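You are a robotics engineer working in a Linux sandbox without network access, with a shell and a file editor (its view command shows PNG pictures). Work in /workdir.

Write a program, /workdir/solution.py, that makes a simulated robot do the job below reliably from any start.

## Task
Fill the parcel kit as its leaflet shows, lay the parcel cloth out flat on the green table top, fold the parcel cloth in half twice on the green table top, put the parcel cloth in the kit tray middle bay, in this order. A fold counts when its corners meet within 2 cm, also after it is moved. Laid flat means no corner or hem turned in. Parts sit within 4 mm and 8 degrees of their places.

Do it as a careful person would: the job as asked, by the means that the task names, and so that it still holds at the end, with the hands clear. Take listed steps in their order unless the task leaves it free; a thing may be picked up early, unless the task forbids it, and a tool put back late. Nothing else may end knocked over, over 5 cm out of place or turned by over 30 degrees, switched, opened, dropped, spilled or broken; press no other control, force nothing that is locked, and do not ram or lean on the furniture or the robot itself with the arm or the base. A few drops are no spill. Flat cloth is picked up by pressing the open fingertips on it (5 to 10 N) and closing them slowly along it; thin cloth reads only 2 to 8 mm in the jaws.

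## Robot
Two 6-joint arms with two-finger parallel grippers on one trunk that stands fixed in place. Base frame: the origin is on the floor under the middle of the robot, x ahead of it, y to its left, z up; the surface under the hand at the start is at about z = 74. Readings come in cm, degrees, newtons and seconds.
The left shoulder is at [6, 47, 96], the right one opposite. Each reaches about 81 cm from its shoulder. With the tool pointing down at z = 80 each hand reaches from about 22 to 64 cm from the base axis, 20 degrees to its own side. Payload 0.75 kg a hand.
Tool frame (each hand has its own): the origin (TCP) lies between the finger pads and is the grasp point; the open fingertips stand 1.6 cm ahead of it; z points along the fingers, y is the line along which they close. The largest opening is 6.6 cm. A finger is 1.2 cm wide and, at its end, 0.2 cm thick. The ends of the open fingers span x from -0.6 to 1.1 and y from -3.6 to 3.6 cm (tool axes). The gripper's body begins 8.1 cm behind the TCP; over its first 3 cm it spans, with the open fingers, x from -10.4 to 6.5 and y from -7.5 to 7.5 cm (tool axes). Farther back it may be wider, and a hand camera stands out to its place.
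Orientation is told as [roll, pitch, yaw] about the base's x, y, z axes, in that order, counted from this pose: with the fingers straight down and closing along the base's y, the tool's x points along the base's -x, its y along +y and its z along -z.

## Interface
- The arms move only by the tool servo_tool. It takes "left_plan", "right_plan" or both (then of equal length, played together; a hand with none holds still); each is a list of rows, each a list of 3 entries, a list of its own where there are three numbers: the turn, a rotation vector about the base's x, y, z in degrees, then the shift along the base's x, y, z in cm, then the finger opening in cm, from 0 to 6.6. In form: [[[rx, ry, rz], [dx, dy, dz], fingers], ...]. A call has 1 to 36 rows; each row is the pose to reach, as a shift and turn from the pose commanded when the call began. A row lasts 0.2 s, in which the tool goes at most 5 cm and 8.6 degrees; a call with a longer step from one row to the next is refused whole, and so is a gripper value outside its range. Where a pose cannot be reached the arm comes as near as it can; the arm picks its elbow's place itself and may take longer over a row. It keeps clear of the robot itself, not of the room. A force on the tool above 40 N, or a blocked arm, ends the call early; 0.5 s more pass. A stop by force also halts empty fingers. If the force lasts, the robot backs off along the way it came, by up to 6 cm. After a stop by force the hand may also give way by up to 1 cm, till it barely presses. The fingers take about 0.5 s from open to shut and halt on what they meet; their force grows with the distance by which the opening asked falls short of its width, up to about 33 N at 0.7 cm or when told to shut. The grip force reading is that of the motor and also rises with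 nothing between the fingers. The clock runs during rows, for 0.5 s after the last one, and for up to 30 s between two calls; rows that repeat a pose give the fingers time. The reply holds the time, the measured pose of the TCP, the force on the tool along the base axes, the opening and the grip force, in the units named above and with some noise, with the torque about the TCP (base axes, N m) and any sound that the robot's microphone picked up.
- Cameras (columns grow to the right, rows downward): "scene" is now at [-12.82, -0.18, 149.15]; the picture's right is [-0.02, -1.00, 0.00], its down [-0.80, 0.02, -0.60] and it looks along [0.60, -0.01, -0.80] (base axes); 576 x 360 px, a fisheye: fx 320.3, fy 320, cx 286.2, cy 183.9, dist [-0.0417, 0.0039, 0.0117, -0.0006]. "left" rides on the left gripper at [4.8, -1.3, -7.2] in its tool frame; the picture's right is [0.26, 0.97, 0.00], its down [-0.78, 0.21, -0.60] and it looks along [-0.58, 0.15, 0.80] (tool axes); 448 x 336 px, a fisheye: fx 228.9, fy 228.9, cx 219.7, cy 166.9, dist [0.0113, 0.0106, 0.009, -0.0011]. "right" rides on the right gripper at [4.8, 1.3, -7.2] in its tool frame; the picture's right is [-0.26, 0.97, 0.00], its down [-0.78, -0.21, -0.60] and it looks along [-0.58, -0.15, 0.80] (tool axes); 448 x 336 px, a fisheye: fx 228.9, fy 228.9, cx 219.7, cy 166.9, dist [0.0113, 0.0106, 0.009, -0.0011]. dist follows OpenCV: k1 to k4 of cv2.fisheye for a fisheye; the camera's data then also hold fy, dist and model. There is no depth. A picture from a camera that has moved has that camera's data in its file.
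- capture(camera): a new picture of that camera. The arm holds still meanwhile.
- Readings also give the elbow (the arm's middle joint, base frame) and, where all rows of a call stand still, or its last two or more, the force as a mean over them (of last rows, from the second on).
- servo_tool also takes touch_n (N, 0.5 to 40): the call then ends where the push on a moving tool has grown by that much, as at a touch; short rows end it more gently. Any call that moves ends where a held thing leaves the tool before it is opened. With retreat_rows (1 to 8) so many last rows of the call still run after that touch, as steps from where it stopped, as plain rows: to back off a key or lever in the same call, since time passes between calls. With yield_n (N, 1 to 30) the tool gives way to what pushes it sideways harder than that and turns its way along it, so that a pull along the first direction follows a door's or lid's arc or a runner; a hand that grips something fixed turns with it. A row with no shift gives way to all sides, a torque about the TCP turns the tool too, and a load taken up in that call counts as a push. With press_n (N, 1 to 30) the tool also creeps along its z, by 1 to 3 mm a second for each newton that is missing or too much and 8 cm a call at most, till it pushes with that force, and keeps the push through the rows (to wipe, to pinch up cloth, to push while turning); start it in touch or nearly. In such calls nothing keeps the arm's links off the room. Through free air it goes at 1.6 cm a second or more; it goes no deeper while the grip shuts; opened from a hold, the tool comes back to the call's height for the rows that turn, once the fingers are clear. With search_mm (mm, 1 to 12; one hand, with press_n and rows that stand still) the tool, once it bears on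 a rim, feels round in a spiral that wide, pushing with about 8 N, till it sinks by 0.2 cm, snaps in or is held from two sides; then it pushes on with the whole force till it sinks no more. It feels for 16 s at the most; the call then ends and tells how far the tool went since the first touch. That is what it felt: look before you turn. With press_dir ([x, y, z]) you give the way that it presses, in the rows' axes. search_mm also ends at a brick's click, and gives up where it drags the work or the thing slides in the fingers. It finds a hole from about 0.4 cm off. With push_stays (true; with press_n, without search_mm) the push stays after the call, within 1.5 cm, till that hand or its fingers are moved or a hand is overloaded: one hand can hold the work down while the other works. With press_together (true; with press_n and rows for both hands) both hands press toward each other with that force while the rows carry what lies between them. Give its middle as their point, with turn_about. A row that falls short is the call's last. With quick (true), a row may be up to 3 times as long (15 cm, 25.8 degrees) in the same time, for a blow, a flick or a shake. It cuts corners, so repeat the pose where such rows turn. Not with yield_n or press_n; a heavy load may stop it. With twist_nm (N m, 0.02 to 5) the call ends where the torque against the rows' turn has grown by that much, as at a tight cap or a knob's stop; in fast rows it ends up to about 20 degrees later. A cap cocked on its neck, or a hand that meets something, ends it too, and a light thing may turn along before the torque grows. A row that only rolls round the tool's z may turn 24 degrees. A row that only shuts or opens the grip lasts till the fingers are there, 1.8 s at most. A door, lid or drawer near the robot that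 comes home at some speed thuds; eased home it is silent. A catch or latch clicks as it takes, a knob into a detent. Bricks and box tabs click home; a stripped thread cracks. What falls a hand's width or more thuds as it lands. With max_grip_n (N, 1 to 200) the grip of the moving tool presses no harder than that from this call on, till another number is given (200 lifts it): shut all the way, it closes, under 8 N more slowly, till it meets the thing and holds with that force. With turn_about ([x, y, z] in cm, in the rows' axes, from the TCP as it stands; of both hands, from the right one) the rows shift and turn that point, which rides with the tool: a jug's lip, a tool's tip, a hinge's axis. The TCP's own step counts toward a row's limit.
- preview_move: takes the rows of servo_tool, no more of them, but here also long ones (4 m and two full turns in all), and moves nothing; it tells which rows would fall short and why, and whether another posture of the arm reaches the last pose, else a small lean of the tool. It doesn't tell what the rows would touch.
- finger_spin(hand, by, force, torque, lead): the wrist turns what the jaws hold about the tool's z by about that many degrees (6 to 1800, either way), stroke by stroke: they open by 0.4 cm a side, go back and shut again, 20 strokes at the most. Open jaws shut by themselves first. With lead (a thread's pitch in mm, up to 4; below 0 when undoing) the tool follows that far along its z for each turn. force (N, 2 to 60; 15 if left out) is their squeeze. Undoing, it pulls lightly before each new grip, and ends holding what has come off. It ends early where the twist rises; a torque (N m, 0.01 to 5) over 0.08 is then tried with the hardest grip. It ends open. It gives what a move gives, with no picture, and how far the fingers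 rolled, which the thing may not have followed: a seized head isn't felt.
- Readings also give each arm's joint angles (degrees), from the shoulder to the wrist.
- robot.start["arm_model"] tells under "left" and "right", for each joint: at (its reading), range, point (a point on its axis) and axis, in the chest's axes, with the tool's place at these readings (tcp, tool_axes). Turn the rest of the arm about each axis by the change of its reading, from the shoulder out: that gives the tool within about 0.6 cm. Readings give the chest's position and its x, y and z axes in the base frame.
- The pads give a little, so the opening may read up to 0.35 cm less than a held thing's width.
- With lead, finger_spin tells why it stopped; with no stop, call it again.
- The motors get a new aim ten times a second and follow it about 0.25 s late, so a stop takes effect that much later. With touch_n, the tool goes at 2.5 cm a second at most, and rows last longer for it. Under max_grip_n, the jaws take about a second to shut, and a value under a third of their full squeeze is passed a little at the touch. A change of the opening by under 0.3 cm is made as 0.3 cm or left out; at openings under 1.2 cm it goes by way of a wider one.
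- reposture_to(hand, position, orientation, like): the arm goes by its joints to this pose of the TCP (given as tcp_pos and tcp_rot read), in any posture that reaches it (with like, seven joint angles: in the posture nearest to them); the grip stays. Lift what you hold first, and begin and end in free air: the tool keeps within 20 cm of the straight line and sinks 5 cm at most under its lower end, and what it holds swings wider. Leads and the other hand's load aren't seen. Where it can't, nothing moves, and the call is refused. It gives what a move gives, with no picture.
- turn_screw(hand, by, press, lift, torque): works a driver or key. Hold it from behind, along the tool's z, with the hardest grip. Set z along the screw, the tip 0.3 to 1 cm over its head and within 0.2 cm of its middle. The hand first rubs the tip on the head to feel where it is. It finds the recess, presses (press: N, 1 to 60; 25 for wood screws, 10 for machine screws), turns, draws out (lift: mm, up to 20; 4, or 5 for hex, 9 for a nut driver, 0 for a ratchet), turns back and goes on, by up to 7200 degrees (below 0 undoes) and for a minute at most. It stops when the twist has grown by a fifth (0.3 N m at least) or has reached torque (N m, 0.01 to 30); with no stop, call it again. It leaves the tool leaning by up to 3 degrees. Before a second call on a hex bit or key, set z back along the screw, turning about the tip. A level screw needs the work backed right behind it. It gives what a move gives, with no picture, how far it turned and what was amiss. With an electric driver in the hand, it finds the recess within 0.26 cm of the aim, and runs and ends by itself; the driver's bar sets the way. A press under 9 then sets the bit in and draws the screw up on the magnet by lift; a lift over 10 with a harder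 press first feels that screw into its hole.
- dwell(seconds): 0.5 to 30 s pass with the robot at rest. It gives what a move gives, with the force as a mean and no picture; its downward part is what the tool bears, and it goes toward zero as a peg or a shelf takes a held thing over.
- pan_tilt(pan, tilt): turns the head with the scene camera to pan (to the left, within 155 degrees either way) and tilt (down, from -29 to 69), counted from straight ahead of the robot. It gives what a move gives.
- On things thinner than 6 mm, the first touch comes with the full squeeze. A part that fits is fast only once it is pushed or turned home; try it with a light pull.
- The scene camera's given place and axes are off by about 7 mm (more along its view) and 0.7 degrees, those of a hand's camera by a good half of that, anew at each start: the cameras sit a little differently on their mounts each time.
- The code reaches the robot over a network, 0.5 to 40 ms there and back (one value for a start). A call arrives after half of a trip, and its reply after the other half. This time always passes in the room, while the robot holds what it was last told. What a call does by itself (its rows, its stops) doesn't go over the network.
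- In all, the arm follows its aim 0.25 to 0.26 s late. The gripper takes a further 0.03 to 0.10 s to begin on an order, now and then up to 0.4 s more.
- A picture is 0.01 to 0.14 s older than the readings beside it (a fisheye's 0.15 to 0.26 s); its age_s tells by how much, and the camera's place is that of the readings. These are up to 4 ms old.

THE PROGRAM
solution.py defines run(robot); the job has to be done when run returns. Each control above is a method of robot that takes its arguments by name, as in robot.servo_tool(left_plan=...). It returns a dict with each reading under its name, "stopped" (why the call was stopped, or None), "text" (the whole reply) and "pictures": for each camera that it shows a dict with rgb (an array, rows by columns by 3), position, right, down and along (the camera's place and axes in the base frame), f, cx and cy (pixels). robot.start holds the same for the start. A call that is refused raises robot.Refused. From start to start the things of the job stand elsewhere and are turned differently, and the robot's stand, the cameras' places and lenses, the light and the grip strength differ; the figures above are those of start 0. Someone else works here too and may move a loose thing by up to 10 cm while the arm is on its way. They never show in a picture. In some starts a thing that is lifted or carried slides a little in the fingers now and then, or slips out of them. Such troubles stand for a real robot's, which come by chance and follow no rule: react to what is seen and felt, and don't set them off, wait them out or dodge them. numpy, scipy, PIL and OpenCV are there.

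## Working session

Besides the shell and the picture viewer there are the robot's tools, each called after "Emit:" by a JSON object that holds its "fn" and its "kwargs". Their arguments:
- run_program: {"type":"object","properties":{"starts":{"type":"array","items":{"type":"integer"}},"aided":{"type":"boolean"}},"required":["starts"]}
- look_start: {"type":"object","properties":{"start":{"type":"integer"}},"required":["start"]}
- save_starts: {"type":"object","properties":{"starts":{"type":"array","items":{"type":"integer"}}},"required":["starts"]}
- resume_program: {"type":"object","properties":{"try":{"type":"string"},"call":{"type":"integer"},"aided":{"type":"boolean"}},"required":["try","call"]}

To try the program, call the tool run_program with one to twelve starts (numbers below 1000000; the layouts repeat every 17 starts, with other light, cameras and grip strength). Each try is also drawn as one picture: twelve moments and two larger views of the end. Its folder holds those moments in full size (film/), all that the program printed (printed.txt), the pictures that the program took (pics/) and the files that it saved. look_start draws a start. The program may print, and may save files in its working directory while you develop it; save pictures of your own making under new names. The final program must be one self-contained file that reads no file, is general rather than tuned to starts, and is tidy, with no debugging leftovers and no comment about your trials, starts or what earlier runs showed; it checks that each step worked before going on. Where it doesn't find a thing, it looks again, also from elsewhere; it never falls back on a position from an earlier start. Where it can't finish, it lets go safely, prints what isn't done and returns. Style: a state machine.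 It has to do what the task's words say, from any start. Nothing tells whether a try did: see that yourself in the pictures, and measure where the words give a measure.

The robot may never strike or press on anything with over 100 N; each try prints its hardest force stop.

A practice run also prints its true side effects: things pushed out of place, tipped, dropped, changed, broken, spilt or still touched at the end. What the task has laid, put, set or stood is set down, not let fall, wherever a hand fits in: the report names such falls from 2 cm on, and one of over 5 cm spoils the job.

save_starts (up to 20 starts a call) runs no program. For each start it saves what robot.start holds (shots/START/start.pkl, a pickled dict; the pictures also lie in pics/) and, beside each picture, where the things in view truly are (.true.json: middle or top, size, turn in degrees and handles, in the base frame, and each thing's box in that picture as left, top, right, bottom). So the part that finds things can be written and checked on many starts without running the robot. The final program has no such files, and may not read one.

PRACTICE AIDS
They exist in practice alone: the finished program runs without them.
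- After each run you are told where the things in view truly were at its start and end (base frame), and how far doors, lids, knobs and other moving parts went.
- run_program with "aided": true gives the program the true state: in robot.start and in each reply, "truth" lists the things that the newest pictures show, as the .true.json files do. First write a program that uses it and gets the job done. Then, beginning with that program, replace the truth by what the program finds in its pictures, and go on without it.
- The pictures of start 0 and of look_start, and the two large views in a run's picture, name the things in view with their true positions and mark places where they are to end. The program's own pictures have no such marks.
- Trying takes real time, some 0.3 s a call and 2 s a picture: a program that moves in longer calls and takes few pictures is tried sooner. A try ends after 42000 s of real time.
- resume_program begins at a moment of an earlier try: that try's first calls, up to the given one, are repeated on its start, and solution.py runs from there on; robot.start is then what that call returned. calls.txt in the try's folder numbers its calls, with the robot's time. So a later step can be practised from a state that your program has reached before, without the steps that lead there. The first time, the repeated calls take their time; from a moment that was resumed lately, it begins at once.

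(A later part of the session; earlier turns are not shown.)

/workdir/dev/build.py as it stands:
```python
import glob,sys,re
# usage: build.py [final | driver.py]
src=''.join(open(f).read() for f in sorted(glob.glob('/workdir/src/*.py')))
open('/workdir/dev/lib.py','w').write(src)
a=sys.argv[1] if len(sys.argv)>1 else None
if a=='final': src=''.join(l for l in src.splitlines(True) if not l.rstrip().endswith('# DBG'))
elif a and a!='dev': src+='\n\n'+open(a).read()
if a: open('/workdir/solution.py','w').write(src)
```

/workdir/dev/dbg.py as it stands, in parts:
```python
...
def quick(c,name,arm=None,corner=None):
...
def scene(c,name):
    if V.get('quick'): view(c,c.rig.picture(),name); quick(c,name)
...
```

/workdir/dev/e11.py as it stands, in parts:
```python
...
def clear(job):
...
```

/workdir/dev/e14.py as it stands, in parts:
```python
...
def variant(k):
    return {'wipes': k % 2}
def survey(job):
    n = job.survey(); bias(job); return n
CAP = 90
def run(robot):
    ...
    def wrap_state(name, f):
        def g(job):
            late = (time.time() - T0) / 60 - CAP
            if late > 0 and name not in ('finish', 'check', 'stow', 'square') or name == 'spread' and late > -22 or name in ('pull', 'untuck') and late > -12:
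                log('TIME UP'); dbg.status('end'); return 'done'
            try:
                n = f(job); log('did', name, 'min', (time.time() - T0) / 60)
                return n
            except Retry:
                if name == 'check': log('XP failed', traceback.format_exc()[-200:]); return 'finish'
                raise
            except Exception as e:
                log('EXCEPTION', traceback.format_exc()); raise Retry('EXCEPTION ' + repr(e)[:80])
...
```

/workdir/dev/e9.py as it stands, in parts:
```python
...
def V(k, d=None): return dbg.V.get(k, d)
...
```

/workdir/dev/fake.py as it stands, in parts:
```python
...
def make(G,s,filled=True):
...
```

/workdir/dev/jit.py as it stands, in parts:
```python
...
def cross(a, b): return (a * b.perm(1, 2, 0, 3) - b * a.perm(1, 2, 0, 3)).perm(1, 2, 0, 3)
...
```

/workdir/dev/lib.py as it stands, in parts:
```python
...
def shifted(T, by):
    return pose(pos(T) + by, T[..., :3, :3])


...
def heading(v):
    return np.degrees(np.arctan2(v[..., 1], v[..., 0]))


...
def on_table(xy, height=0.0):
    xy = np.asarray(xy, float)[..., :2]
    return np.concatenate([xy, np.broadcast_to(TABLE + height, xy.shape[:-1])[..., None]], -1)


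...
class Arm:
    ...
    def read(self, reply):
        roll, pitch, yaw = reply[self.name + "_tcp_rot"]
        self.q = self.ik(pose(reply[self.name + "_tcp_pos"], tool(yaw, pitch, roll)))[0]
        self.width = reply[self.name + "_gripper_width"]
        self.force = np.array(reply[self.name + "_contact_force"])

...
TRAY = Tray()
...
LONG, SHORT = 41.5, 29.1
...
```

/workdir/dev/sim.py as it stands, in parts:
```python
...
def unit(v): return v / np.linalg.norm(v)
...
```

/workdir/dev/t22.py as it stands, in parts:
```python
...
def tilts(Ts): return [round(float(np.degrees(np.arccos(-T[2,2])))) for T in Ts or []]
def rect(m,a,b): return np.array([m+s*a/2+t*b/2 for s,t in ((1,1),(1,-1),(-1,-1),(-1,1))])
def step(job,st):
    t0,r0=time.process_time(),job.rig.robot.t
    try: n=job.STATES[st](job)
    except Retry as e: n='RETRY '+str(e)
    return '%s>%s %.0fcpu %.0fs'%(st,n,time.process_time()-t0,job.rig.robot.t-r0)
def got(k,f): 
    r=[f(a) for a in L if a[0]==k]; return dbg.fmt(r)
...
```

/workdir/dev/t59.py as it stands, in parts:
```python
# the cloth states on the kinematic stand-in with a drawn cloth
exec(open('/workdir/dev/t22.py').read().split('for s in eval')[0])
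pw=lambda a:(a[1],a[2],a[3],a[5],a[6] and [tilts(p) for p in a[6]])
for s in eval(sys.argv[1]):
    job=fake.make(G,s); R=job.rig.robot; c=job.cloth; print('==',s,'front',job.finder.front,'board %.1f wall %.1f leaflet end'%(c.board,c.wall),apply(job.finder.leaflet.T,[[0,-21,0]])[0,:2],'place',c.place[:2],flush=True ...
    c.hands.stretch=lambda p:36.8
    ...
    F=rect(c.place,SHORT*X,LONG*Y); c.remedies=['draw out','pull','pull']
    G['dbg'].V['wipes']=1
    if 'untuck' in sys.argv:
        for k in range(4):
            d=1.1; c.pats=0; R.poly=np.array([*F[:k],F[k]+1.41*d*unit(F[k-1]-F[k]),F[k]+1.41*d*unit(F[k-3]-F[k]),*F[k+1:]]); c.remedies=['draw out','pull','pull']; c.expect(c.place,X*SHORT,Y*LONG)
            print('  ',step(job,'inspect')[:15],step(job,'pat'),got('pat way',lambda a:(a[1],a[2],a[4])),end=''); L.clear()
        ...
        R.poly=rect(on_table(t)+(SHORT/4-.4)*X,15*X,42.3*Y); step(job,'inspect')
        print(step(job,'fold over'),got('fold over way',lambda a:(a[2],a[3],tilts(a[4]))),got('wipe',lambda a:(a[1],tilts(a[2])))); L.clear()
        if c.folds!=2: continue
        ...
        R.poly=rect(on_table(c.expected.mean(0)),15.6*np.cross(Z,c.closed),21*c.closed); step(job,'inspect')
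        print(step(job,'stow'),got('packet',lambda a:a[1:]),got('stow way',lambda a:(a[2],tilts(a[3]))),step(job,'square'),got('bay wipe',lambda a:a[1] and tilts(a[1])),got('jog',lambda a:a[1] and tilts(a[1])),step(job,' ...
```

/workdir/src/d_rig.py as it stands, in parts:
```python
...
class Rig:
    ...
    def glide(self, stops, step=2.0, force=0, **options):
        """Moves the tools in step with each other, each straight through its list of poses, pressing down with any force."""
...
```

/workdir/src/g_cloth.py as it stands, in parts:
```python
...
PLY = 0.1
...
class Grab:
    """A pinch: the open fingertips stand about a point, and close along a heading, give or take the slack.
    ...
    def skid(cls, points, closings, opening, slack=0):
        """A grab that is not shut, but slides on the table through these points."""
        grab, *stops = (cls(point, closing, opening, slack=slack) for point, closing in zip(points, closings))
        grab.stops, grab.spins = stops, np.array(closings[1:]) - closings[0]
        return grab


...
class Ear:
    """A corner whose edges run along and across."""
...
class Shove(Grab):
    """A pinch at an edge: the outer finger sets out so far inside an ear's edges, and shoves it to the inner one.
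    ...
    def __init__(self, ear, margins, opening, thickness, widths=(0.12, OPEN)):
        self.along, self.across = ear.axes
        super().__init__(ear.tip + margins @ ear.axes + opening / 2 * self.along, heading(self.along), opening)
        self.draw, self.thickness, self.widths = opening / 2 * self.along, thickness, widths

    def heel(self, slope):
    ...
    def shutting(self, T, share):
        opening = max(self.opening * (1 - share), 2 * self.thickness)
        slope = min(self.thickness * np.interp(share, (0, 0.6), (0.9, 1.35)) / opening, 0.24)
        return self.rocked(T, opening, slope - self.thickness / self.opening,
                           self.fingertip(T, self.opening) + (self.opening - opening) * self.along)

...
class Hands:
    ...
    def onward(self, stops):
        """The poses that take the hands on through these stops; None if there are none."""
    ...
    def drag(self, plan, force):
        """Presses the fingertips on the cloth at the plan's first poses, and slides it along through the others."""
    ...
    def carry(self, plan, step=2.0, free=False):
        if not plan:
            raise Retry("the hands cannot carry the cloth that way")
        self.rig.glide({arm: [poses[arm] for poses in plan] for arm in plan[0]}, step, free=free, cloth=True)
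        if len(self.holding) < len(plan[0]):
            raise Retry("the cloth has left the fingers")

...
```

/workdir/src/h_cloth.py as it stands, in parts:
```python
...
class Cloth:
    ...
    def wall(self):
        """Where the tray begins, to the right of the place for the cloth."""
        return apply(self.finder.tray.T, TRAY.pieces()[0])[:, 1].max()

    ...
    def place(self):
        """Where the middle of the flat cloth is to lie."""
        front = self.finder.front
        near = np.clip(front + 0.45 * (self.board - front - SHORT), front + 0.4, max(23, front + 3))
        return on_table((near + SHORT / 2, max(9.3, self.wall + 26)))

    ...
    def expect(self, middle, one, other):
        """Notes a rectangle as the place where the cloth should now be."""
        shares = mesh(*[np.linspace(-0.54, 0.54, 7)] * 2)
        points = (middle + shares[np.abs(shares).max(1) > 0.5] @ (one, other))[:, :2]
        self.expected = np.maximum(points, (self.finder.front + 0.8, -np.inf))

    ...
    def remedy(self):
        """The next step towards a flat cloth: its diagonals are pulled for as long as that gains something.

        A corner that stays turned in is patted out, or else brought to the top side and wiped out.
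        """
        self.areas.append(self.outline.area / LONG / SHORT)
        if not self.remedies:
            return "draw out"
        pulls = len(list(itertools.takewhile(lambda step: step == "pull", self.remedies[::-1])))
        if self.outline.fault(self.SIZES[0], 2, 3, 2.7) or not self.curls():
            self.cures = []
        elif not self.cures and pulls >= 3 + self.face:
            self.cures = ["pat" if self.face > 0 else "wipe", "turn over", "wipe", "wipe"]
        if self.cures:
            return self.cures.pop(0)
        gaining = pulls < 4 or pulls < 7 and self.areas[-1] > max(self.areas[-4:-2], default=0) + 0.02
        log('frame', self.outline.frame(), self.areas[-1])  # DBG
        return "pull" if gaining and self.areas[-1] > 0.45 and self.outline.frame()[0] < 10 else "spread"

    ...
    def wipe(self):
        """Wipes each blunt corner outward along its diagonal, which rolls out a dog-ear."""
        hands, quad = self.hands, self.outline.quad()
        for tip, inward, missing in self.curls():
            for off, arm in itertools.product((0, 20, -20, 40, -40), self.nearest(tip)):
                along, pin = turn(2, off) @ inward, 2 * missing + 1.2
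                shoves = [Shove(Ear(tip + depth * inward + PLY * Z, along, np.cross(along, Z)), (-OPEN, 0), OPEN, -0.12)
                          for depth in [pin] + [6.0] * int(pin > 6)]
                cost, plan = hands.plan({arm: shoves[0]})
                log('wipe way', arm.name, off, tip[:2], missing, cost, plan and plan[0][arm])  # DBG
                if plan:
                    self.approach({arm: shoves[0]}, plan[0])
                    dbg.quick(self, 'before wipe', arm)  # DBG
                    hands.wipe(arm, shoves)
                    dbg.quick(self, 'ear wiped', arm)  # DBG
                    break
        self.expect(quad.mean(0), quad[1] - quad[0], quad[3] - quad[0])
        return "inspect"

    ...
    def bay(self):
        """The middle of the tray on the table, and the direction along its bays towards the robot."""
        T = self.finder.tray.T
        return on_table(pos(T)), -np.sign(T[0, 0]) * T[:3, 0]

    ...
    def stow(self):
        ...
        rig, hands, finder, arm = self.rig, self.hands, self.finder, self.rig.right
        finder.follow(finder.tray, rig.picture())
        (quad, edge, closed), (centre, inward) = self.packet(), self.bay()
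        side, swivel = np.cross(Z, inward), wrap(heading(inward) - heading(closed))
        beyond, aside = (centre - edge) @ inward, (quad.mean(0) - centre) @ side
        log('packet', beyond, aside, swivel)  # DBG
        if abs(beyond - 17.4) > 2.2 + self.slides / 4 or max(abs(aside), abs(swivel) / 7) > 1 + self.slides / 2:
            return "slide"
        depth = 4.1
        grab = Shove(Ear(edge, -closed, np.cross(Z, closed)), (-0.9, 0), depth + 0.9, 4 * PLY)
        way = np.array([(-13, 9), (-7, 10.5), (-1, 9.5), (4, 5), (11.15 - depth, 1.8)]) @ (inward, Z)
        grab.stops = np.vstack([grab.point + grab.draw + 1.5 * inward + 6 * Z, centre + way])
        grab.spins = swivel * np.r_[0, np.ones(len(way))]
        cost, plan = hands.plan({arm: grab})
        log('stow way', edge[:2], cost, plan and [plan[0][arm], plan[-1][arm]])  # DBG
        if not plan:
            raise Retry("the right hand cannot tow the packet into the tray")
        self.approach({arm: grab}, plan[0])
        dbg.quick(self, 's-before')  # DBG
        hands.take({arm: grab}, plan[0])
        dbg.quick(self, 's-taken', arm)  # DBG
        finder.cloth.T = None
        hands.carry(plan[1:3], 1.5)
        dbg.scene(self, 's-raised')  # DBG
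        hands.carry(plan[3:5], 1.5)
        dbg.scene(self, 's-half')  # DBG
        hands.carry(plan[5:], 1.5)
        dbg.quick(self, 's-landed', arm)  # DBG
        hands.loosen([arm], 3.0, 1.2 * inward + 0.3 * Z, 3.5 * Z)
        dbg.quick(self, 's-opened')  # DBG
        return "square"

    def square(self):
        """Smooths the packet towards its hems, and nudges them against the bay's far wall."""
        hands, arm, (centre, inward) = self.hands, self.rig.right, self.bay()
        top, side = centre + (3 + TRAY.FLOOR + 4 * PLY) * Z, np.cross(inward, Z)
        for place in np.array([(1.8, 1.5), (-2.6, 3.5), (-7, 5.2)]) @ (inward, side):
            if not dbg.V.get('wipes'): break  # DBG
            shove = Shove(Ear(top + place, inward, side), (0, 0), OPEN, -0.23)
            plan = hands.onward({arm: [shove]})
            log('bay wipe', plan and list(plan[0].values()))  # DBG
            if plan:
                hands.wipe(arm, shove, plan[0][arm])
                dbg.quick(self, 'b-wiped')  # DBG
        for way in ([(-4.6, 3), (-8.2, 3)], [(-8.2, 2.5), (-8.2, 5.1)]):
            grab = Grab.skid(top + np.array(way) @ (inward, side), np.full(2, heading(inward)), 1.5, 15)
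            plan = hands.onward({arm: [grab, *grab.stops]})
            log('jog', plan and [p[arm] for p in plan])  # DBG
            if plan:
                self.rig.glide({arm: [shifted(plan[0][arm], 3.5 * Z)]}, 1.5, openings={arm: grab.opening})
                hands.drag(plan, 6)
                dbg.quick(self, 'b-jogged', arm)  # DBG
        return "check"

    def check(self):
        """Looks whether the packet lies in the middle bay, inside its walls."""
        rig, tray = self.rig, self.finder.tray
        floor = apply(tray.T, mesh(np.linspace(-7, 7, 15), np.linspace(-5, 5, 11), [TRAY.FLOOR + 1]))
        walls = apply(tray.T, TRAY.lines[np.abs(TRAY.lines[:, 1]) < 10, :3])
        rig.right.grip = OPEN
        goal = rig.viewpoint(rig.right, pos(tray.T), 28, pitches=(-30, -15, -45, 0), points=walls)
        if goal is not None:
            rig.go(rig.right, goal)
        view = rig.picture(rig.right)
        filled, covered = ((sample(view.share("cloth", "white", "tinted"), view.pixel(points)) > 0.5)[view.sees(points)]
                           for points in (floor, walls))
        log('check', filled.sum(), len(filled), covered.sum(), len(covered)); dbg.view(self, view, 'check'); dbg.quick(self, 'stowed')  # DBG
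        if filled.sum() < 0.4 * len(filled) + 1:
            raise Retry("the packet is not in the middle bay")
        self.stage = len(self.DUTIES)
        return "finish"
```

```bash
cd /workdir/dev && cat t60.py | head -30; python3 t60.py 029 "123 124 125 126 127 129 132 133" 2>&1 | head -80
```

```text
# fold / stow history: t60.py RUN "starts" [names]
import sys,re,numpy as np
np.set_printoptions(suppress=True,linewidth=200,precision=1)
def rows(run,s):
    out=[]
    for l in open(f'/workdir/runs/{run}_start{s}/log.txt'):
        m=re.match(r'\[(\d+) \d+\] XP (\S+(?: fold| slide)?) spread (\S+) \(3d (\S+)\) rel (.*?) mean \[(.*?)\]',l)
        if m:
            C=np.array([float(x) for x in re.findall(r'-?\d+\.\d+',m[5])]).reshape(4,3); C[:,:2]+=[float(x) for x in m[6].split()]
            out.append((m[2],int(m[1]),C))
        elif ' lifted ' in l: out.append(('lift',0,' '.join(l.split()[3:])))
    return out
if __name__=='__main__':
  for s in sys.argv[2].split():
    R=rows(sys.argv[1],s); print('==',s); k0=next((i for i,r in enumerate(R) if r[0]=='f-taken'),1)-1
    for name,n,C in R[k0:]:
        if name=='lift': print('     lift',C); continue
        if len(sys.argv)>3 and name not in sys.argv[3].split(','): continue
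        d=lambda i,j:C[i]-C[j]; far=np.linalg.norm(C[:,None]-C,axis=-1); H=np.linalg.norm(C[:,None,:2]-C[:,:2],axis=-1)
        if far.max()>12:
            P=[(0,1),(3,2)] if far[0,1]<far[0,3] else [(0,3),(1,2)]
            print('  %4d %-12s'%(n,name),*['c%d-c%d %s'%(j,i,d(j,i)) for i,j in P])
        else:
            o=np.argsort(C[:,2]); print('  %4d %-12s %.1f/%.1f'%(n,name,H.max(),far.max()),*['c%d %s'%(k,C[k]-np.r_[C[0,:2],0]) for k in range(4)])
== 123
     lift 0 ((left 4.50 0.21) (right 4.50 0.27))
   395 f-taken      c1-c0 [25.6  0.  -0.2] c2-c3 [26.   0.1 -0.2]
   397 f-hanging    c1-c0 [2.5 0.4 0. ] c2-c3 [0.4 0.3 0.1]
   398 f-grazed     c1-c0 [1.1 0.4 0. ] c2-c3 [1.2 0.3 0. ]
   399 f-landed     c1-c0 [ 0.3  0.3 -0.6] c2-c3 [ 0.6  0.4 -0.3]
   401 f-released   c1-c0 [ 0.3  0.3 -0.7] c2-c3 [ 0.6  0.4 -0.3]
   405 looked       c1-c0 [ 0.3  0.3 -0.7] c2-c3 [ 0.6  0.4 -0.3]
   410 before       c1-c0 [ 0.3  0.3 -0.7] c2-c3 [ 0.6  0.4 -0.3]
     lift 0 ((left 4.40 0.41) (right 4.40 0.43))
   420 taken        c1-c0 [ 0.3  0.3 -0.7] c2-c3 [1.1 0.6 0.5]
   422 drawn        c1-c0 [ 0.3  0.4 -0.6] c2-c3 [ 1.1  0.3 -0.3]
   424 aim          5.0/8.3 c0 [0.  0.  0.7] c1 [0.3 0.4 0.1] c2 [ 2.  -4.1  6.7] c3 [ 0.8 -4.6  6.7]
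   428 folded       2.1/2.1 c0 [0.  0.  0.2] c1 [0.3 0.1 0.1] c2 [ 0.6 -0.2  1. ] c3 [0.  1.8 0.8]
   435 wiped        2.1/2.2 c0 [0.  0.  0.2] c1 [0.3 0.2 0.1] c2 [0.6 0.2 0.5] c3 [0.3 2.1 0.7]
   440 wiped        3.0/3.1 c0 [0.  0.  0.2] c1 [0.3 0.2 0.1] c2 [0.6 1.3 0.3] c3 [0.7 2.9 0.9]
   445 looked       3.0/3.1 c0 [0.  0.  0.2] c1 [0.3 0.2 0.1] c2 [0.6 1.3 0.3] c3 [0.7 2.9 0.9]
   448 before slide 3.0/3.1 c0 [0.  0.  0.2] c1 [0.3 0.2 0.1] c2 [0.6 1.3 0.3] c3 [0.7 2.9 0.9]
   460 slid         2.8/2.9 c0 [0.  0.  0.2] c1 [ 0.2 -0.3  0.1] c2 [ 1.1 -0.6  0.3] c3 [ 2.7 -0.8  0.8]
   463 looked       2.8/2.9 c0 [0.  0.  0.2] c1 [ 0.2 -0.3  0.1] c2 [ 1.1 -0.6  0.3] c3 [ 2.7 -0.8  0.8]
   466 s-before     2.8/2.9 c0 [0.  0.  0.2] c1 [ 0.2 -0.3  0.1] c2 [ 1.1 -0.6  0.3] c3 [ 2.7 -0.8  0.8]
     lift 0 ((right 5.00 0.90))
   477 s-taken      2.9/3.0 c0 [0.  0.  0.2] c1 [ 0.2 -0.3  0.1] c2 [ 1.1 -0.5  0.3] c3 [ 2.8 -0.8  0.8]
   479 s-raised     2.8/2.9 c0 [0.  0.  0.2] c1 [ 0.2 -0.3  0.1] c2 [ 0.9 -0.3  0.4] c3 [ 2.8 -0.3  0.8]
   481 s-half       3.0/3.0 c0 [0.  0.  0.3] c1 [ 0.4 -0.3  0.1] c2 [0.2 0.  1.1] c3 [ 3.  -0.5  0.2]
   483 s-landed     2.1/2.5 c0 [0.  0.  0.6] c1 [ 0.1 -0.2  0.5] c2 [-0.9 -0.2  0.9] c3 [ 1.1 -0.7  2.4]
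   485 s-opened     1.9/2.4 c0 [0.  0.  0.6] c1 [ 0.1 -0.2  0.5] c2 [-0.8 -0.2  0.9] c3 [ 1.1 -0.5  2.4]
   490 b-wiped      1.9/2.4 c0 [0.  0.  0.6] c1 [ 0.2 -0.1  0.5] c2 [-0.8 -0.2  0.9] c3 [ 1.1 -0.5  2.4]
   495 b-wiped      1.9/2.4 c0 [0.  0.  0.6] c1 [ 0.2 -0.2  0.5] c2 [-0.5 -0.2  0.9] c3 [ 1.4 -0.5  2.3]
   500 b-wiped      0.4/1.8 c0 [0.  0.  0.6] c1 [ 0.2 -0.3  0.5] c2 [ 0.  -0.2  0.9] c3 [ 0.2 -0.4  2.3]
   506 b-jogged     0.7/2.0 c0 [0.  0.  0.8] c1 [ 0.  -0.7  0.6] c2 [-0.1 -0.1  1.9] c3 [ 0.  -0.3  2.6]
   512 b-jogged     0.7/2.1 c0 [0.  0.  0.8] c1 [ 0.1 -0.6  0.6] c2 [-0.2  0.   1.9] c3 [ 0.  -0.1  2.6]
   514 stowed       0.7/2.1 c0 [0.  0.  0.8] c1 [ 0.1 -0.6  0.6] c2 [-0.2  0.   1.9] c3 [ 0.  -0.1  2.6]
== 124
     lift 0 ((left 4.50 0.20) (right 4.50 0.22))
   485 f-taken      c1-c0 [25.2 -1.  -0.2] c2-c3 [25.3 -0.5  0.4]
   487 f-hanging    c1-c0 [ 1.9 -0.4  0.2] c2-c3 [ 0.4 -0.1  0. ]
   488 f-grazed     c1-c0 [ 1.4 -0.5  0.1] c2-c3 [ 0.6 -0.1  0. ]
   489 f-landed     c1-c0 [ 0.9 -0.4  0.1] c2-c3 [0.9 0.  0. ]
   491 f-released   c1-c0 [ 1.  -0.4  0.1] c2-c3 [ 0.9 -0.1  0. ]
   495 looked       c1-c0 [ 1.  -0.4  0.1] c2-c3 [ 0.9 -0.1  0. ]
   499 before       c1-c0 [ 1.  -0.4  0.1] c2-c3 [ 0.9 -0.1  0. ]
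     lift 0 ((left 4.40 0.42) (right 4.40 0.28))
   509 taken        c1-c0 [ 1.  -0.3  0.1] c2-c3 [ 1.3  0.3 -0.4]
   511 drawn        c1-c0 [ 1.  -0.2  0.1] c2-c3 [ 1.3 -0.3 -0.4]
   513 aim          5.6/7.4 c0 [0.  0.  0.1] c1 [ 1.  -0.2  0.2] c2 [ 1.7 -5.3  4.8] c3 [ 0.4 -5.4  5.2]
   517 folded       2.3/2.7 c0 [0.  0.  0.3] c1 [ 1.1 -0.1  0.1] c2 [ 2.  -0.7  2. ] c3 [0.2 0.8 1.9]
   524 wiped        2.0/2.3 c0 [0.  0.  0.3] c1 [ 1.1 -0.2  0.1] c2 [ 1.6 -0.4  1.9] c3 [0.1 0.9 1.8]
   529 wiped        1.9/2.2 c0 [0.  0.  0.3] c1 [ 1.  -0.1  0.1] c2 [1.4 0.4 1.7] c3 [-0.1  1.4  1.3]
   534 looked       1.9/2.2 c0 [0.  0.  0.3] c1 [ 1.  -0.1  0.1] c2 [1.4 0.4 1.7] c3 [-0.1  1.4  1.3]
   538 before slide 1.9/2.2 c0 [0.  0.  0.3] c1 [ 1.  -0.1  0.1] c2 [1.4 0.4 1.7] c3 [-0.1  1.4  1.3]
   549 slid         1.9/2.2 c0 [0.  0.  0.3] c1 [-0.2 -1.   0.1] c2 [ 0.4 -1.3  1.7] c3 [1.4 0.  1.3]
   555 looked       1.9/2.2 c0 [0.  0.  0.3] c1 [-0.2 -1.   0.1] c2 [ 0.4 -1.3  1.7] c3 [1.4 0.  1.3]
   558 s-before     1.9/2.2 c0 [0.  0.  0.3] c1 [-0.2 -1.   0.1] c2 [ 0.4 -1.3  1.7] c3 [1.4 0.  1.3]
     lift 0 ((right 5.00 0.76))
   569 s-taken      1.8/2.2 c0 [0.  0.  0.3] c1 [-0.2 -1.   0.1] c2 [ 0.  -1.2  1.8] c3 [ 1.4 -0.1  1.3]
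   571 s-raised     1.9/2.2 c0 [0.  0.  0.3] c1 [-0.2 -1.   0.1] c2 [-0.3 -1.   1.8] c3 [1.3 0.1 1.3]
   573 s-half       1.5/2.2 c0 [0.  0.  0.1] c1 [-0.3 -1.   0.1] c2 [-0.8 -0.1  2. ] c3 [0.7 0.  0.4]
   575 s-landed     2.4/3.0 c0 [0.  0.  1.7] c1 [-0.6 -0.1  1.3] c2 [-2.3 -0.8  3.4] c3 [ 0.  -0.4  2.9]
   577 s-opened     2.4/3.0 c0 [0.  0.  1.7] c1 [-0.6 -0.1  1.2] c2 [-2.3 -0.8  3.4] c3 [ 0.  -0.4  2.9]
   583 b-jogged     0.9/3.8 c0 [0.  0.  0.6] c1 [0.  0.  0.5] c2 [-0.9 -0.2  4.2] c3 [ 0.  -0.3  3. ]
   589 b-jogged     1.1/3.8 c0 [0.  0.  0.7] c1 [0.  0.  0.5] c2 [-1.1 -0.1  4.1] c3 [ 0.  -0.3  3. ]
   591 stowed       1.1/3.8 c0 [0.  0.  0.7] c1 [0.  0.  0.5] c2 [-1.1 -0.1  4.1] c3 [ 0.  -0.3  3. ]
== 125
     lift 0 ((left 4.50 0.21) (right 4.50 0.23))
   426 f-taken      c1-c0 [25.5 -1.  -0.4] c2-c3 [25.9 -0.9  0. ]
   428 f-hanging    c1-c0 [ 0.5 -0.8  0. ] c2-c3 [0.5 0.  0.1]
   429 f-grazed     c1-c0 [ 0.7 -1.4  0.3] c2-c3 [1.3 0.1 0. ]
   430 f-landed     c1-c0 [ 0.9 -0.1 -0.2] c2-c3 [ 1.1  0.  -0.1]
   432 f-released   c1-c0 [ 0.7 -0.2 -0.2] c2-c3 [1.2 0.  0. ]
   436 looked       c1-c0 [ 0.7 -0.2 -0.2] c2-c3 [1.2 0.  0. ]
   441 before       c1-c0 [ 0.7 -0.2 -0.2] c2-c3 [1.2 0.  0. ]
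     lift 0 ((left 4.40 0.42) (right 4.40 0.23))
   452 taken        c1-c0 [ 0.8 -0.2 -0.2] c2-c3 [ 0.8  0.8 -0.3]
   454 drawn        c1-c0 [ 0.7 -0.1 -0.2] c2-c3 [ 0.7  0.  -1. ]
   456 aim          6.4/8.3 c0 [0.  0.  0.6] c1 [ 0.8 -0.2  0.4] c2 [ 1.7 -5.8  5.3] c3 [ 0.8 -6.3  6. ]
   460 folded       2.7/2.8 c0 [0.  0.  0.6] c1 [ 0.7 -0.2  0.3] c2 [ 1.7 -1.8  2. ] c3 [0.7 0.7 1.9]
   466 wiped        2.7/2.7 c0 [0.  0.  0.6] c1 [ 0.7 -0.1  0.3] c2 [ 1.5 -1.8  2. ] c3 [0.7 0.8 1.9]
   471 wiped        1.5/1.7 c0 [0.  0.  0.5] c1 [ 0.7 -0.2  0.3] c2 [ 1.3 -0.2  1.4] c3 [0.5 1.1 1.4]
   476 looked       1.5/1.7 c0 [0.  0.  0.5] c1 [ 0.7 -0.2  0.3] c2 [ 1.3 -0.2  1.4] c3 [0.5 1.1 1.4]
```

```bash
cd /workdir && python3 - <<'EOF'
def sub(path, old, new):
    s = open(path).read()
    assert s.count(old) == 1, (path, old, s.count(old))
    open(path, 'w').write(s.replace(old, new))
H, G, K, Zj = 'src/h_cloth.py', 'src/g_cloth.py', 'src/f_kit.py', 'src/z_job.py'
sub(H, '''        way = np.array([(-13, 9), (-7, 10.5), (-1, 9.5), (4, 5), (11.15 - depth, 1.8)]) @ (inward, Z)
''', '''        way = np.array([(-16, 7), (-12, 9.3), (-6.5, 10.5), (-1, 9.5), (2.3, 6.6), (5, 4), (7.05, 1.8)]) @ (inward, Z)
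        way += dbg.V.get('share', 0) * (np.array([(-16.75, 12), (-12.75, 16), (-6.25, 16.5), (-1.75, 12.5), (2.25, 8.5), (5.75, 4), (7.55, 1.6)]) @ (inward, Z) - way)  # DBG
        grab.rise = dbg.V.get('rise', 1.35)  # DBG
''')
sub(H, '''        depth = 4.1
        grab = Shove(Ear(edge, -closed, np.cross(Z, closed)), (-0.9, 0), depth + 0.9, 4 * PLY)
''', '''        grab = Shove(Ear(edge, -closed, np.cross(Z, closed)), (-0.9, 0), 5.0, 4 * PLY)
''')
sub(H, '''        hands.carry(plan[1:3], 1.5)
        dbg.scene(self, 's-raised')  # DBG
        hands.carry(plan[3:5], 1.5)
        dbg.scene(self, 's-half')  # DBG
        hands.carry(plan[5:], 1.5)
''', '''        for k in range(2, 7):  # DBG
            hands.carry(plan[1:3] if k == 2 else plan[k:k + 1], 1.5); (dbg.scene if k in (3, 4, 5) else dbg.quick)(self, 's-%d' % k)  # DBG
        plan = plan[6:]  # DBG
        hands.carry(plan[1:], 1.5)
''')
sub(G, '''(0, 0.6), (0.9, 1.35))''', '''(0, 0.6), (0.9, self.rise))''')
sub(G, '''        self.draw, self.thickness, self.widths = opening / 2 * self.along, thickness, widths
''', '''        self.draw, self.thickness, self.widths, self.rise = opening / 2 * self.along, thickness, widths, 1.35
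''')
s = open(H).read()
a, b = s.index('    def square(self):'), s.index('    def check(self):')
s = s[:a] + '''    def square(self):
        """Nudges the packet's hems against the bay's far wall."""
        hands, arm, (centre, inward) = self.hands, self.rig.right, self.bay()
        way = np.linspace((-4.6, 3), (-8.6, 3), 6) @ (inward, np.cross(inward, Z))
        grab = Grab.skid(centre + (3 + TRAY.FLOOR + 4 * PLY) * Z + way, np.full(len(way), heading(inward)), 1.5, 15)
        plan = hands.onward({arm: [grab, *grab.stops]})
        log('jog', plan and [p[arm] for p in plan], 'far wall', centre - 12.3 * inward)  # DBG
        if plan:
            self.rig.glide({arm: [shifted(plan[0][arm], 3.5 * Z)]}, 1.5, openings={arm: grab.opening})
            hands.drag(plan, 6)
            dbg.quick(self, 'b-jogged', arm)  # DBG
        return "check"

''' + s[b:]
open(H, 'w').write(s)
sub('dev/e14.py', "return {'wipes': k % 2}", "return {'share': (0.4, 0.7, 1.0)[k % 3], 'rise': (1.35, 1.0)[k // 3 % 2]}")
sub('dev/e14.py', "name == 'spread' and late > -22 or name in ('pull', 'untuck') and late > -12", "name in ('spread', 'turn over') and late > -12 or name in ('pull', 'pat', 'wipe') and late > -3")
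sub('dev/t59.py', "c.pats=0; ", "")
EOF
cat > dev/t81.py <<'EOF'
# turning over and wiping on the kinematic stand-in
exec(open('/workdir/dev/t22.py').read().split('for s in eval')[0])
def cut(F,ds):
    P=[]
    for k,d in enumerate(ds): P+=[F[k]+1.41*d*unit(F[k-1]-F[k]),F[k]+1.41*d*unit(F[k-3]-F[k])] if d else [F[k]]
    return np.array(P)
for s in eval(sys.argv[1]):
    job=fake.make(G,s); R=job.rig.robot; c=job.cloth; print('==',s,'front',job.finder.front,'board %.1f wall %.1f'%(c.board,c.wall),'place',c.place[:2],flush=True)
    c.hands.stretch=lambda p:36.8
    F=rect(c.place,SHORT*X,LONG*Y); c.remedies=['draw out']+['pull']*4; c.areas=[.5,.8,.9,.95,.96]
    R.poly=cut(F,(2.2,0,0,0)); c.expect(c.place,X*SHORT,Y*LONG)
    print(' ',step(job,'inspect'),step(job,'pat'),got('pat way',lambda a:(a[1],a[2],a[5]))); L.clear()
    print(' ',step(job,'inspect'),step(job,'turn over'),got('pair',lambda a:a[1:]),got('lay',lambda a:(a[1:8],tilts(a[8]))),c.face); L.clear()
    m=on_table(c.expected.min(0)+c.expected.max(0))*(.5,.5,1); print('  middle',m)
    F=rect(m,SHORT*X,LONG*Y); R.poly=cut(F,(3.5,3.5,0,2.2))
    print(' ',step(job,'inspect'),got('shape',lambda a:a[1:]),step(job,'wipe'),got('wipe way',lambda a:(a[1:6],a[6] is not None and tilts([a[6]]))),got('wipe',lambda a:(a[1],a[2] is not None and tilts([a[2]])))); L.clear()
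EOF
python3 dev/build.py dev && cd dev && (timeout 550 python3 t81.py "[9,10,11]" > /tmp/a.txt 2>&1 & timeout 550 python3 t81.py "[12,0,6]" > /tmp/b.txt 2>&1; wait; cat /tmp/a.txt /tmp/b.txt)
```

```text
== 9 front 22.0 board 58.3 wall -27.4 place [39.55  9.3 ]
the cloth is not flat yet: a corner is turned in
  inspect>pat 1cpu 6s pat>inspect 2cpu 22s ((left Grab 0.51))
the cloth is not flat yet: a corner is turned in
  inspect>turn over 1cpu 6s turn over>inspect 4cpu 38s ((-0.26 1.95 -1.00 ((left [24.88 29.95] -43.25 0.64) (right [ 25.1  -11.37] 45.27 0.54)))) (((36.80 -1.00 24.50 26.10 True 0 0) (0 4))) -1
  middle [39.05  9.3  74.  ]
the cloth is not flat yet: a corner is turned in
  inspect>wipe 1cpu 6s (([29.33 41.53 29.33 41.57] area 0.98 depths -0.13 0.28 chamfers [0.31 3.49 3.43 2.25] sure 1.00) ([29.33 41.53 29.33 41.57] area 0.98 depths -0.13 0.28 chamfers [0.31 3.49 3.43 2.25] sure 1.00)) wipe>inspect 1cpu 80s (((right 0 [ 53.7 -11.5] 3.49 0.63) (12)) ((left 0 [53.73 30.03] 3.43 0.03) (1)) ((left 0 [24.4  30.09] 2.25 0.47) (8))) (([50.24 -8.04] (12)) ([51.79 -9.59] (12)) ([50.36 26.66] (1)) ([51.82 28.12] (1)) ([26.1  28.39] (8)))
== 10 front 17.9 board 56.1 wall -22.4 place [36.53  9.3 ]
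the cloth is not flat yet: a corner is turned in
  inspect>pat 1cpu 6s pat>inspect 2cpu 22s ((left Grab 0.54))
the cloth is not flat yet: a corner is turned in
  inspect>turn over 1cpu 6s turn over>inspect 4cpu 38s ((-0.04 3.36 -1.00 ((left [21.94 29.99] -45.00 0.88) (right [ 22.   -11.37] 45.00 0.80)))) (((36.80 -1.00 22.56 26.10 True 0 0) (0 0))) -1
  middle [37.11  9.3  74.  ]
the cloth is not flat yet: a corner is turned in
  inspect>wipe 1cpu 3s (([29.23 41.59 29.25 41.52] area 0.98 depths -0.06 0.15 chamfers [0.3  3.53 3.52 2.27] sure 1.00) ([29.23 41.59 29.25 41.52] area 0.98 depths -0.06 0.15 chamfers [0.3  3.53 3.52 2.27] sure 1.00)) wipe>inspect 1cpu 80s (((right 0 [ 51.69 -11.5 ] 3.53 0.55) (8)) ((left 0 [51.7  30.08] 3.52 0.03) (1)) ((left 0 [22.45 30.06] 2.27 1.26) (28))) (([48.19 -8.  ] (8)) ([49.78 -9.59] (8)) ([48.2  26.58] (1)) ([49.79 28.17] (1)) ([24.17 28.34] (28)))
== 11 front 17.9 board 52.2 wall -27.4 place [34.79  9.3 ]
the cloth is not flat yet: a corner is turned in
  inspect>pat 1cpu 6s pat>inspect 2cpu 22s ((left Grab 0.55))
the cloth is not flat yet: a corner is turned in
  inspect>turn over 1cpu 6s turn over>inspect 3cpu 38s ((0.30 5.25 -1.00 ((left [20.22 29.99] -46.54 0.81) (right [ 20.44 -11.48] 46.79 0.78)))) (((36.80 -1.00 19.20 26.10 True 0 0) (0 0))) -1
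  middle [34.08  9.3  74.  ]
the cloth is not flat yet: a corner is turned in
  inspect>wipe 2cpu 7s (([29.19 41.55 29.24 41.61] area 0.98 depths 0.00 0.12 chamfers [0.23 3.5  3.53 2.27] sure 1.00) ([29.19 41.55 29.24 41.61] area 0.98 depths 0.00 0.12 chamfers [0.23 3.5  3.53 2.27] sure 1.00)) wipe>inspect 1cpu 80s (((right 0 [ 48.68 -11.48] 3.50 0.48) (1)) ((left 0 [48.72 30.07] 3.53 0.02) (1)) ((left 0 [19.48 30.09] 2.27 inf) False) ((right 0 [19.48 30.09] 2.27 inf) False) ((left 20 [19.48 30.09] 2.27 inf) False) ((right 20 [19.48 30.09] 2.27 inf) False) ((left -20 [19.48 30.09] 2.27 1.52) (28))) (([45.21 -8.01] (1)) ([46.77 -9.57] (1)) ([45.21 26.57] (1)) ([46.81 28.16] (1)) ([22.15 29.03] (28)))
== 12 front 22.0 board 61.6 wall -27.4 place [39.55  9.3 ]
the cloth is not flat yet: a corner is turned in
  inspect>pat 1cpu 6s pat>inspect 2cpu 22s ((left Grab 0.51))
the cloth is not flat yet: a corner is turned in
  inspect>turn over 1cpu 6s turn over>inspect 4cpu 38s ((-0.27 1.92 -1.00 ((left [25.05 30.01] -45.04 0.63) (right [ 24.95 -11.42] 45.16 0.72)))) (((36.80 -1.00 24.50 26.10 True 0 0) (0 4))) -1
  middle [39.05  9.3  74.  ]
the cloth is not flat yet: a corner is turned in
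  inspect>wipe 1cpu 6s (([29.33 41.6  29.31 41.55] area 0.98 depths -0.12 0.28 chamfers [0.31 3.57 3.56 2.24] sure 1.00) ([29.33 41.6  29.31 41.55] area 0.98 depths -0.12 0.28 chamfers [0.31 3.57 3.56 2.24] sure 1.00)) wipe>inspect 2cpu 80s (((right 0 [ 53.71 -11.51] 3.57 0.63) (12)) ((left 0 [53.71 30.09] 3.56 0.03) (1)) ((left 0 [24.4  30.08] 2.24 0.48) (8))) (([50.14 -7.94] (12)) ([51.8 -9.6] (12)) ([50.16 26.54] (1)) ([51.8  28.18] (1)) ([26.09 28.39] (8)))
== 0 front 17.9 board 52.2 wall -17.4 place [34.79  9.3 ]
the cloth is not flat yet: a corner is turned in
  inspect>pat 1cpu 9s pat>inspect 2cpu 22s ((left Grab 0.57))
the cloth is not flat yet: a corner is turned in
  inspect>turn over 2cpu 9s turn over>inspect 3cpu 37s ((0.30 5.30 -1.00 ((left [20.28 29.95] -46.63 0.77) (right [ 20.14 -11.32] 42.73 0.68)))) (((36.80 -1.00 19.20 26.10 True 0 0) (0 0))) -1
  middle [34.08  9.3  74.  ]
the cloth is not flat yet: a corner is turned in
  inspect>wipe 2cpu 6s (([29.2  41.58 29.22 41.59] area 0.98 depths -0.10 0.28 chamfers [0.22 3.5  3.54 2.26] sure 1.00) ([29.2  41.58 29.22 41.59] area 0.98 depths -0.10 0.28 chamfers [0.22 3.5  3.54 2.26] sure 1.00)) wipe>inspect 2cpu 79s (((right 0 [ 48.68 -11.47] 3.50 0.36) (1)) ((left 0 [48.7  30.11] 3.54 0.02) (1)) ((left 0 [19.48 30.08] 2.26 inf) False) ((right 0 [19.48 30.08] 2.26 inf) False) ((left 20 [19.48 30.08] 2.26 inf) False) ((right 20 [19.48 30.08] 2.26 inf) False) ((left -20 [19.48 30.08] 2.26 1.55) (28))) (([45.21 -8.01] (1)) ([46.77 -9.56] (1)) ([45.18 26.58] (1)) ([46.79 28.2 ] (1)) ([22.13 29.02] (28)))
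== 6 front 22.0 board 62.0 wall -27.4 place [39.55  9.3 ]
the cloth is not flat yet: a corner is turned in
  inspect>pat 1cpu 6s pat>inspect 2cpu 22s ((left Grab 0.51))
the cloth is not flat yet: a corner is turned in
  inspect>turn over 1cpu 6s turn over>inspect 4cpu 38s ((-0.28 1.90 -1.00 ((left [25.01 29.93] -45.00 0.61) (right [ 25.03 -11.38] 45.00 0.62)))) (((36.80 -1.00 24.50 26.10 True 0 0) (0 4))) -1
  middle [39.05  9.3  74.  ]
the cloth is not flat yet: a corner is turned in
  inspect>wipe 1cpu 6s (([29.3  41.72 29.33 41.52] area 0.98 depths -0.07 0.29 chamfers [0.33 3.46 3.61 2.2 ] sure 1.00) ([29.3  41.72 29.33 41.52] area 0.98 depths -0.07 0.29 chamfers [0.33 3.46 3.61 2.2 ] sure 1.00)) wipe>inspect 1cpu 80s (((right 0 [ 53.66 -11.5 ] 3.46 0.63) (12)) ((left 0 [53.73 30.22] 3.61 0.03) (1)) ((left 0 [24.4  30.02] 2.20 0.51) (8))) (([50.25 -8.08] (12)) ([51.75 -9.59] (12)) ([50.12 26.59] (1)) ([51.83 28.3 ] (1)) ([26.03 28.4 ] (8)))
```

```bash
cd /workdir/dev && sed -i "s/    G\['dbg'\].V\['wipes'\]=1/    G['dbg'].V['share']=float(os.environ.get('SHARE',1))/; s/got('bay wipe',lambda a:a\[1\] and tilts(a\[1\])),//; s/got('wipe',lambda a:(a\[1\],tilts(a\[2\])))/got('wipe',lambda a:(a[1],tilts([a[2]])))/" t59.py && (timeout 560 python3 t59.py "[0,9,10,2,3]" fold > /tmp/a.txt 2>&1 & (timeout 300 python3 t59.py "[11,12,1]" fold; timeout 250 python3 t23.py "[1]") > /tmp/b.txt 2>&1; wait; cat /tmp/a.txt /tmp/b.txt | cut -c1-420)
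```

```text
== 0 front 17.9 board 52.2 wall -17.4 leaflet end [52.37 13.9 ] place [34.79  9.3 ]
  inspect>fold 2cpu 9s fold>inspect 1cpu 28s (([29.5 13.5] 1.46)) fold over>inspect 3cpu 67s ((7.10 3.97 (28 3))) (([42.01  6.37] (8)) ([30.68  6.35] (4)))
    stow>slide 0 slide>inspect 1cpu 26s (([36.05 -1.05] 3.31 1.54)) (12 20 24 24 20 12 8) stow>square 1cpu 40s ((16.39 -0.05 -0.04)) ((1.31 (5 0))) square>check 1cpu 16s ((0 0 0 0 0 0)) check>RETRY 
== 9 front 22.0 board 58.3 wall -27.4 leaflet end [60.78  1.93] place [39.55  9.3 ]
  inspect>fold 1cpu 6s fold>inspect 1cpu 28s (([29.5 13.5] 1.62)) fold over>inspect 3cpu 67s ((5.00 4.02 (28 3))) (([42.02  4.26] (16)) ([30.68  4.25] (4)))
    stow>slide 0 slide>inspect 1cpu 27s (([36.05 -3.15] 3.32 1.24)) (0 12 20 24 24 20 16) stow>square 1cpu 36s ((16.50 -0.06 0.01)) ((1.41 (5 0))) square>check 1cpu 16s ((0 0 0 0 0 0)) check>RETRY 
== 10 front 17.9 board 56.1 wall -22.4 leaflet end [56.57  6.65] place [36.53  9.3 ]
  inspect>fold 1cpu 6s fold>inspect 1cpu 28s (([29.5 13.5] 1.72)) fold over>inspect 3cpu 67s ((5.00 3.99 (28 3))) (([42.01  4.25] (16)) ([30.7   4.25] (4)))
    stow>slide 0 slide>inspect 1cpu 26s (([36.05 -3.15] 3.28 0.79)) (4 12 16 20 16 8 4) stow>square 1cpu 35s ((16.39 -0.04 -0.03)) ((1.47 (6 0))) square>check 0cpu 16s ((0 0 0 0 0 0)) check>RETRY 
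== 2 front 17.9 board 51.8 wall -22.4 leaflet end [51.76 11.81] place [34.59  9.3 ]
  inspect>fold 2cpu 8s fold>inspect 1cpu 28s (([29.5 13.5] 1.37)) fold over>inspect 3cpu 67s ((5.00 4.00 (28 3))) (([42.01  4.26] (16)) ([30.69  4.25] (4)))
    stow>slide 0 slide>inspect 1cpu 26s (([36.05 -3.15] 3.32 0.78)) (4 12 16 20 16 8 4) stow>square 1cpu 35s ((16.40 -0.04 -0.01)) ((1.46 (5 0))) square>check 1cpu 16s ((0 0 0 0 0 0)) check>RETRY 
== 3 front 17.9 board 52.9 wall -32.4 leaflet end [52.86  0.1 ] place [35.09  9.3 ]
  inspect>fold 1cpu 6s fold>inspect 1cpu 28s (([29.5 13.5] 1.76)) fold over>inspect 3cpu 67s ((5.00 3.98 (28 3))) (([42.    4.24] (16)) ([30.7   4.25] (4)))
    stow>slide 0 slide>inspect 1cpu 27s (([36.05 -3.15] 3.15 0.42)) (0 0 0 8 8 4 4) stow>square 1cpu 35s ((16.39 -0.04 -0.04)) ((1.56 (6 0))) square>check 0cpu 16s ((0 0 0 0 0 0)) check>RETRY 
== 11 front 17.9 board 52.2 wall -27.4 leaflet end [52.2  10.24] place [34.79  9.3 ]
  inspect>fold 1cpu 6s fold>inspect 1cpu 28s (([29.5 13.5] 1.76)) fold over>inspect 2cpu 69s ((5.00 4.86 (28 3))) (([41.99  4.26] (16)) ([30.68  4.25] (4)))
    stow>slide 0 slide>inspect 1cpu 27s (([36.05 -3.16] 3.37 0.52)) (0 4 8 12 12 8 4) stow>square 1cpu 36s ((16.40 -0.06 -0.01)) ((1.81 (6 0))) square>check 1cpu 16s ((0 0 0 0 0 0)) check>RETRY 
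== 12 front 22.0 board 61.6 wall -27.4 leaflet end [61.61 12.96] place [39.55  9.3 ]
  inspect>fold 1cpu 6s fold>inspect 1cpu 28s (([29.5 13.5] 1.62)) fold over>inspect 3cpu 67s ((5.00 3.99 (28 3))) (([42.01  4.25] (16)) ([30.69  4.25] (4)))
    stow>slide 0 slide>inspect 2cpu 28s (([36.05 -3.14] 3.36 1.32)) (0 8 16 24 24 24 20 16) stow>square 1cpu 36s ((16.50 -0.06 -0.02)) ((1.40 (5 0))) square>check 1cpu 16s ((0 0 0 0 0 0)) check>RETRY 
== 1 front 22.0 board 59.6 wall -27.4 leaflet end [59.56 10.91] place [39.55  9.3 ]
  inspect>fold 1cpu 6s fold>inspect 1cpu 28s (([29.5 13.5] 1.39)) fold over>inspect 3cpu 67s ((5.00 4.00 (28 3))) (([42.01  4.26] (16)) ([30.69  4.25] (4)))
    stow>slide 0 slide>inspect 2cpu 28s (([36.05 -3.15] 3.36 1.32)) (0 8 16 24 24 24 20 16) stow>square 1cpu 36s ((16.50 -0.06 0.03)) ((1.40 (5 0))) square>check 0cpu 16s ((0 0 0 0 0 0)) check>RETRY 
1 ['take 2', 'pass on 1', 'seat 1', 'take 2', 'pass on 1', 'seat 1', 'take 1', 'seat 0', 'take 0', 'seat 0', 'take 1', 'seat 0'] ['([0 7 6] 0.97 15.43)', '([-4  4  0] 1.13 23.31)'] t 191.4000000000001
```

```bash
cd /workdir && sed -i 's/^CAP = 90/CAP = 100/' dev/e14.py && python3 dev/build.py dev/e14.py && cp -r src src_030 && python3 -c "
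import ast;ast.parse(open('solution.py').read())" && ls runs | tail -3 && df -h /workdir | tail -1
```

```text
029_start132
029_start133
029_start134
/dev/vda        252G   32G   50G  39% /
```

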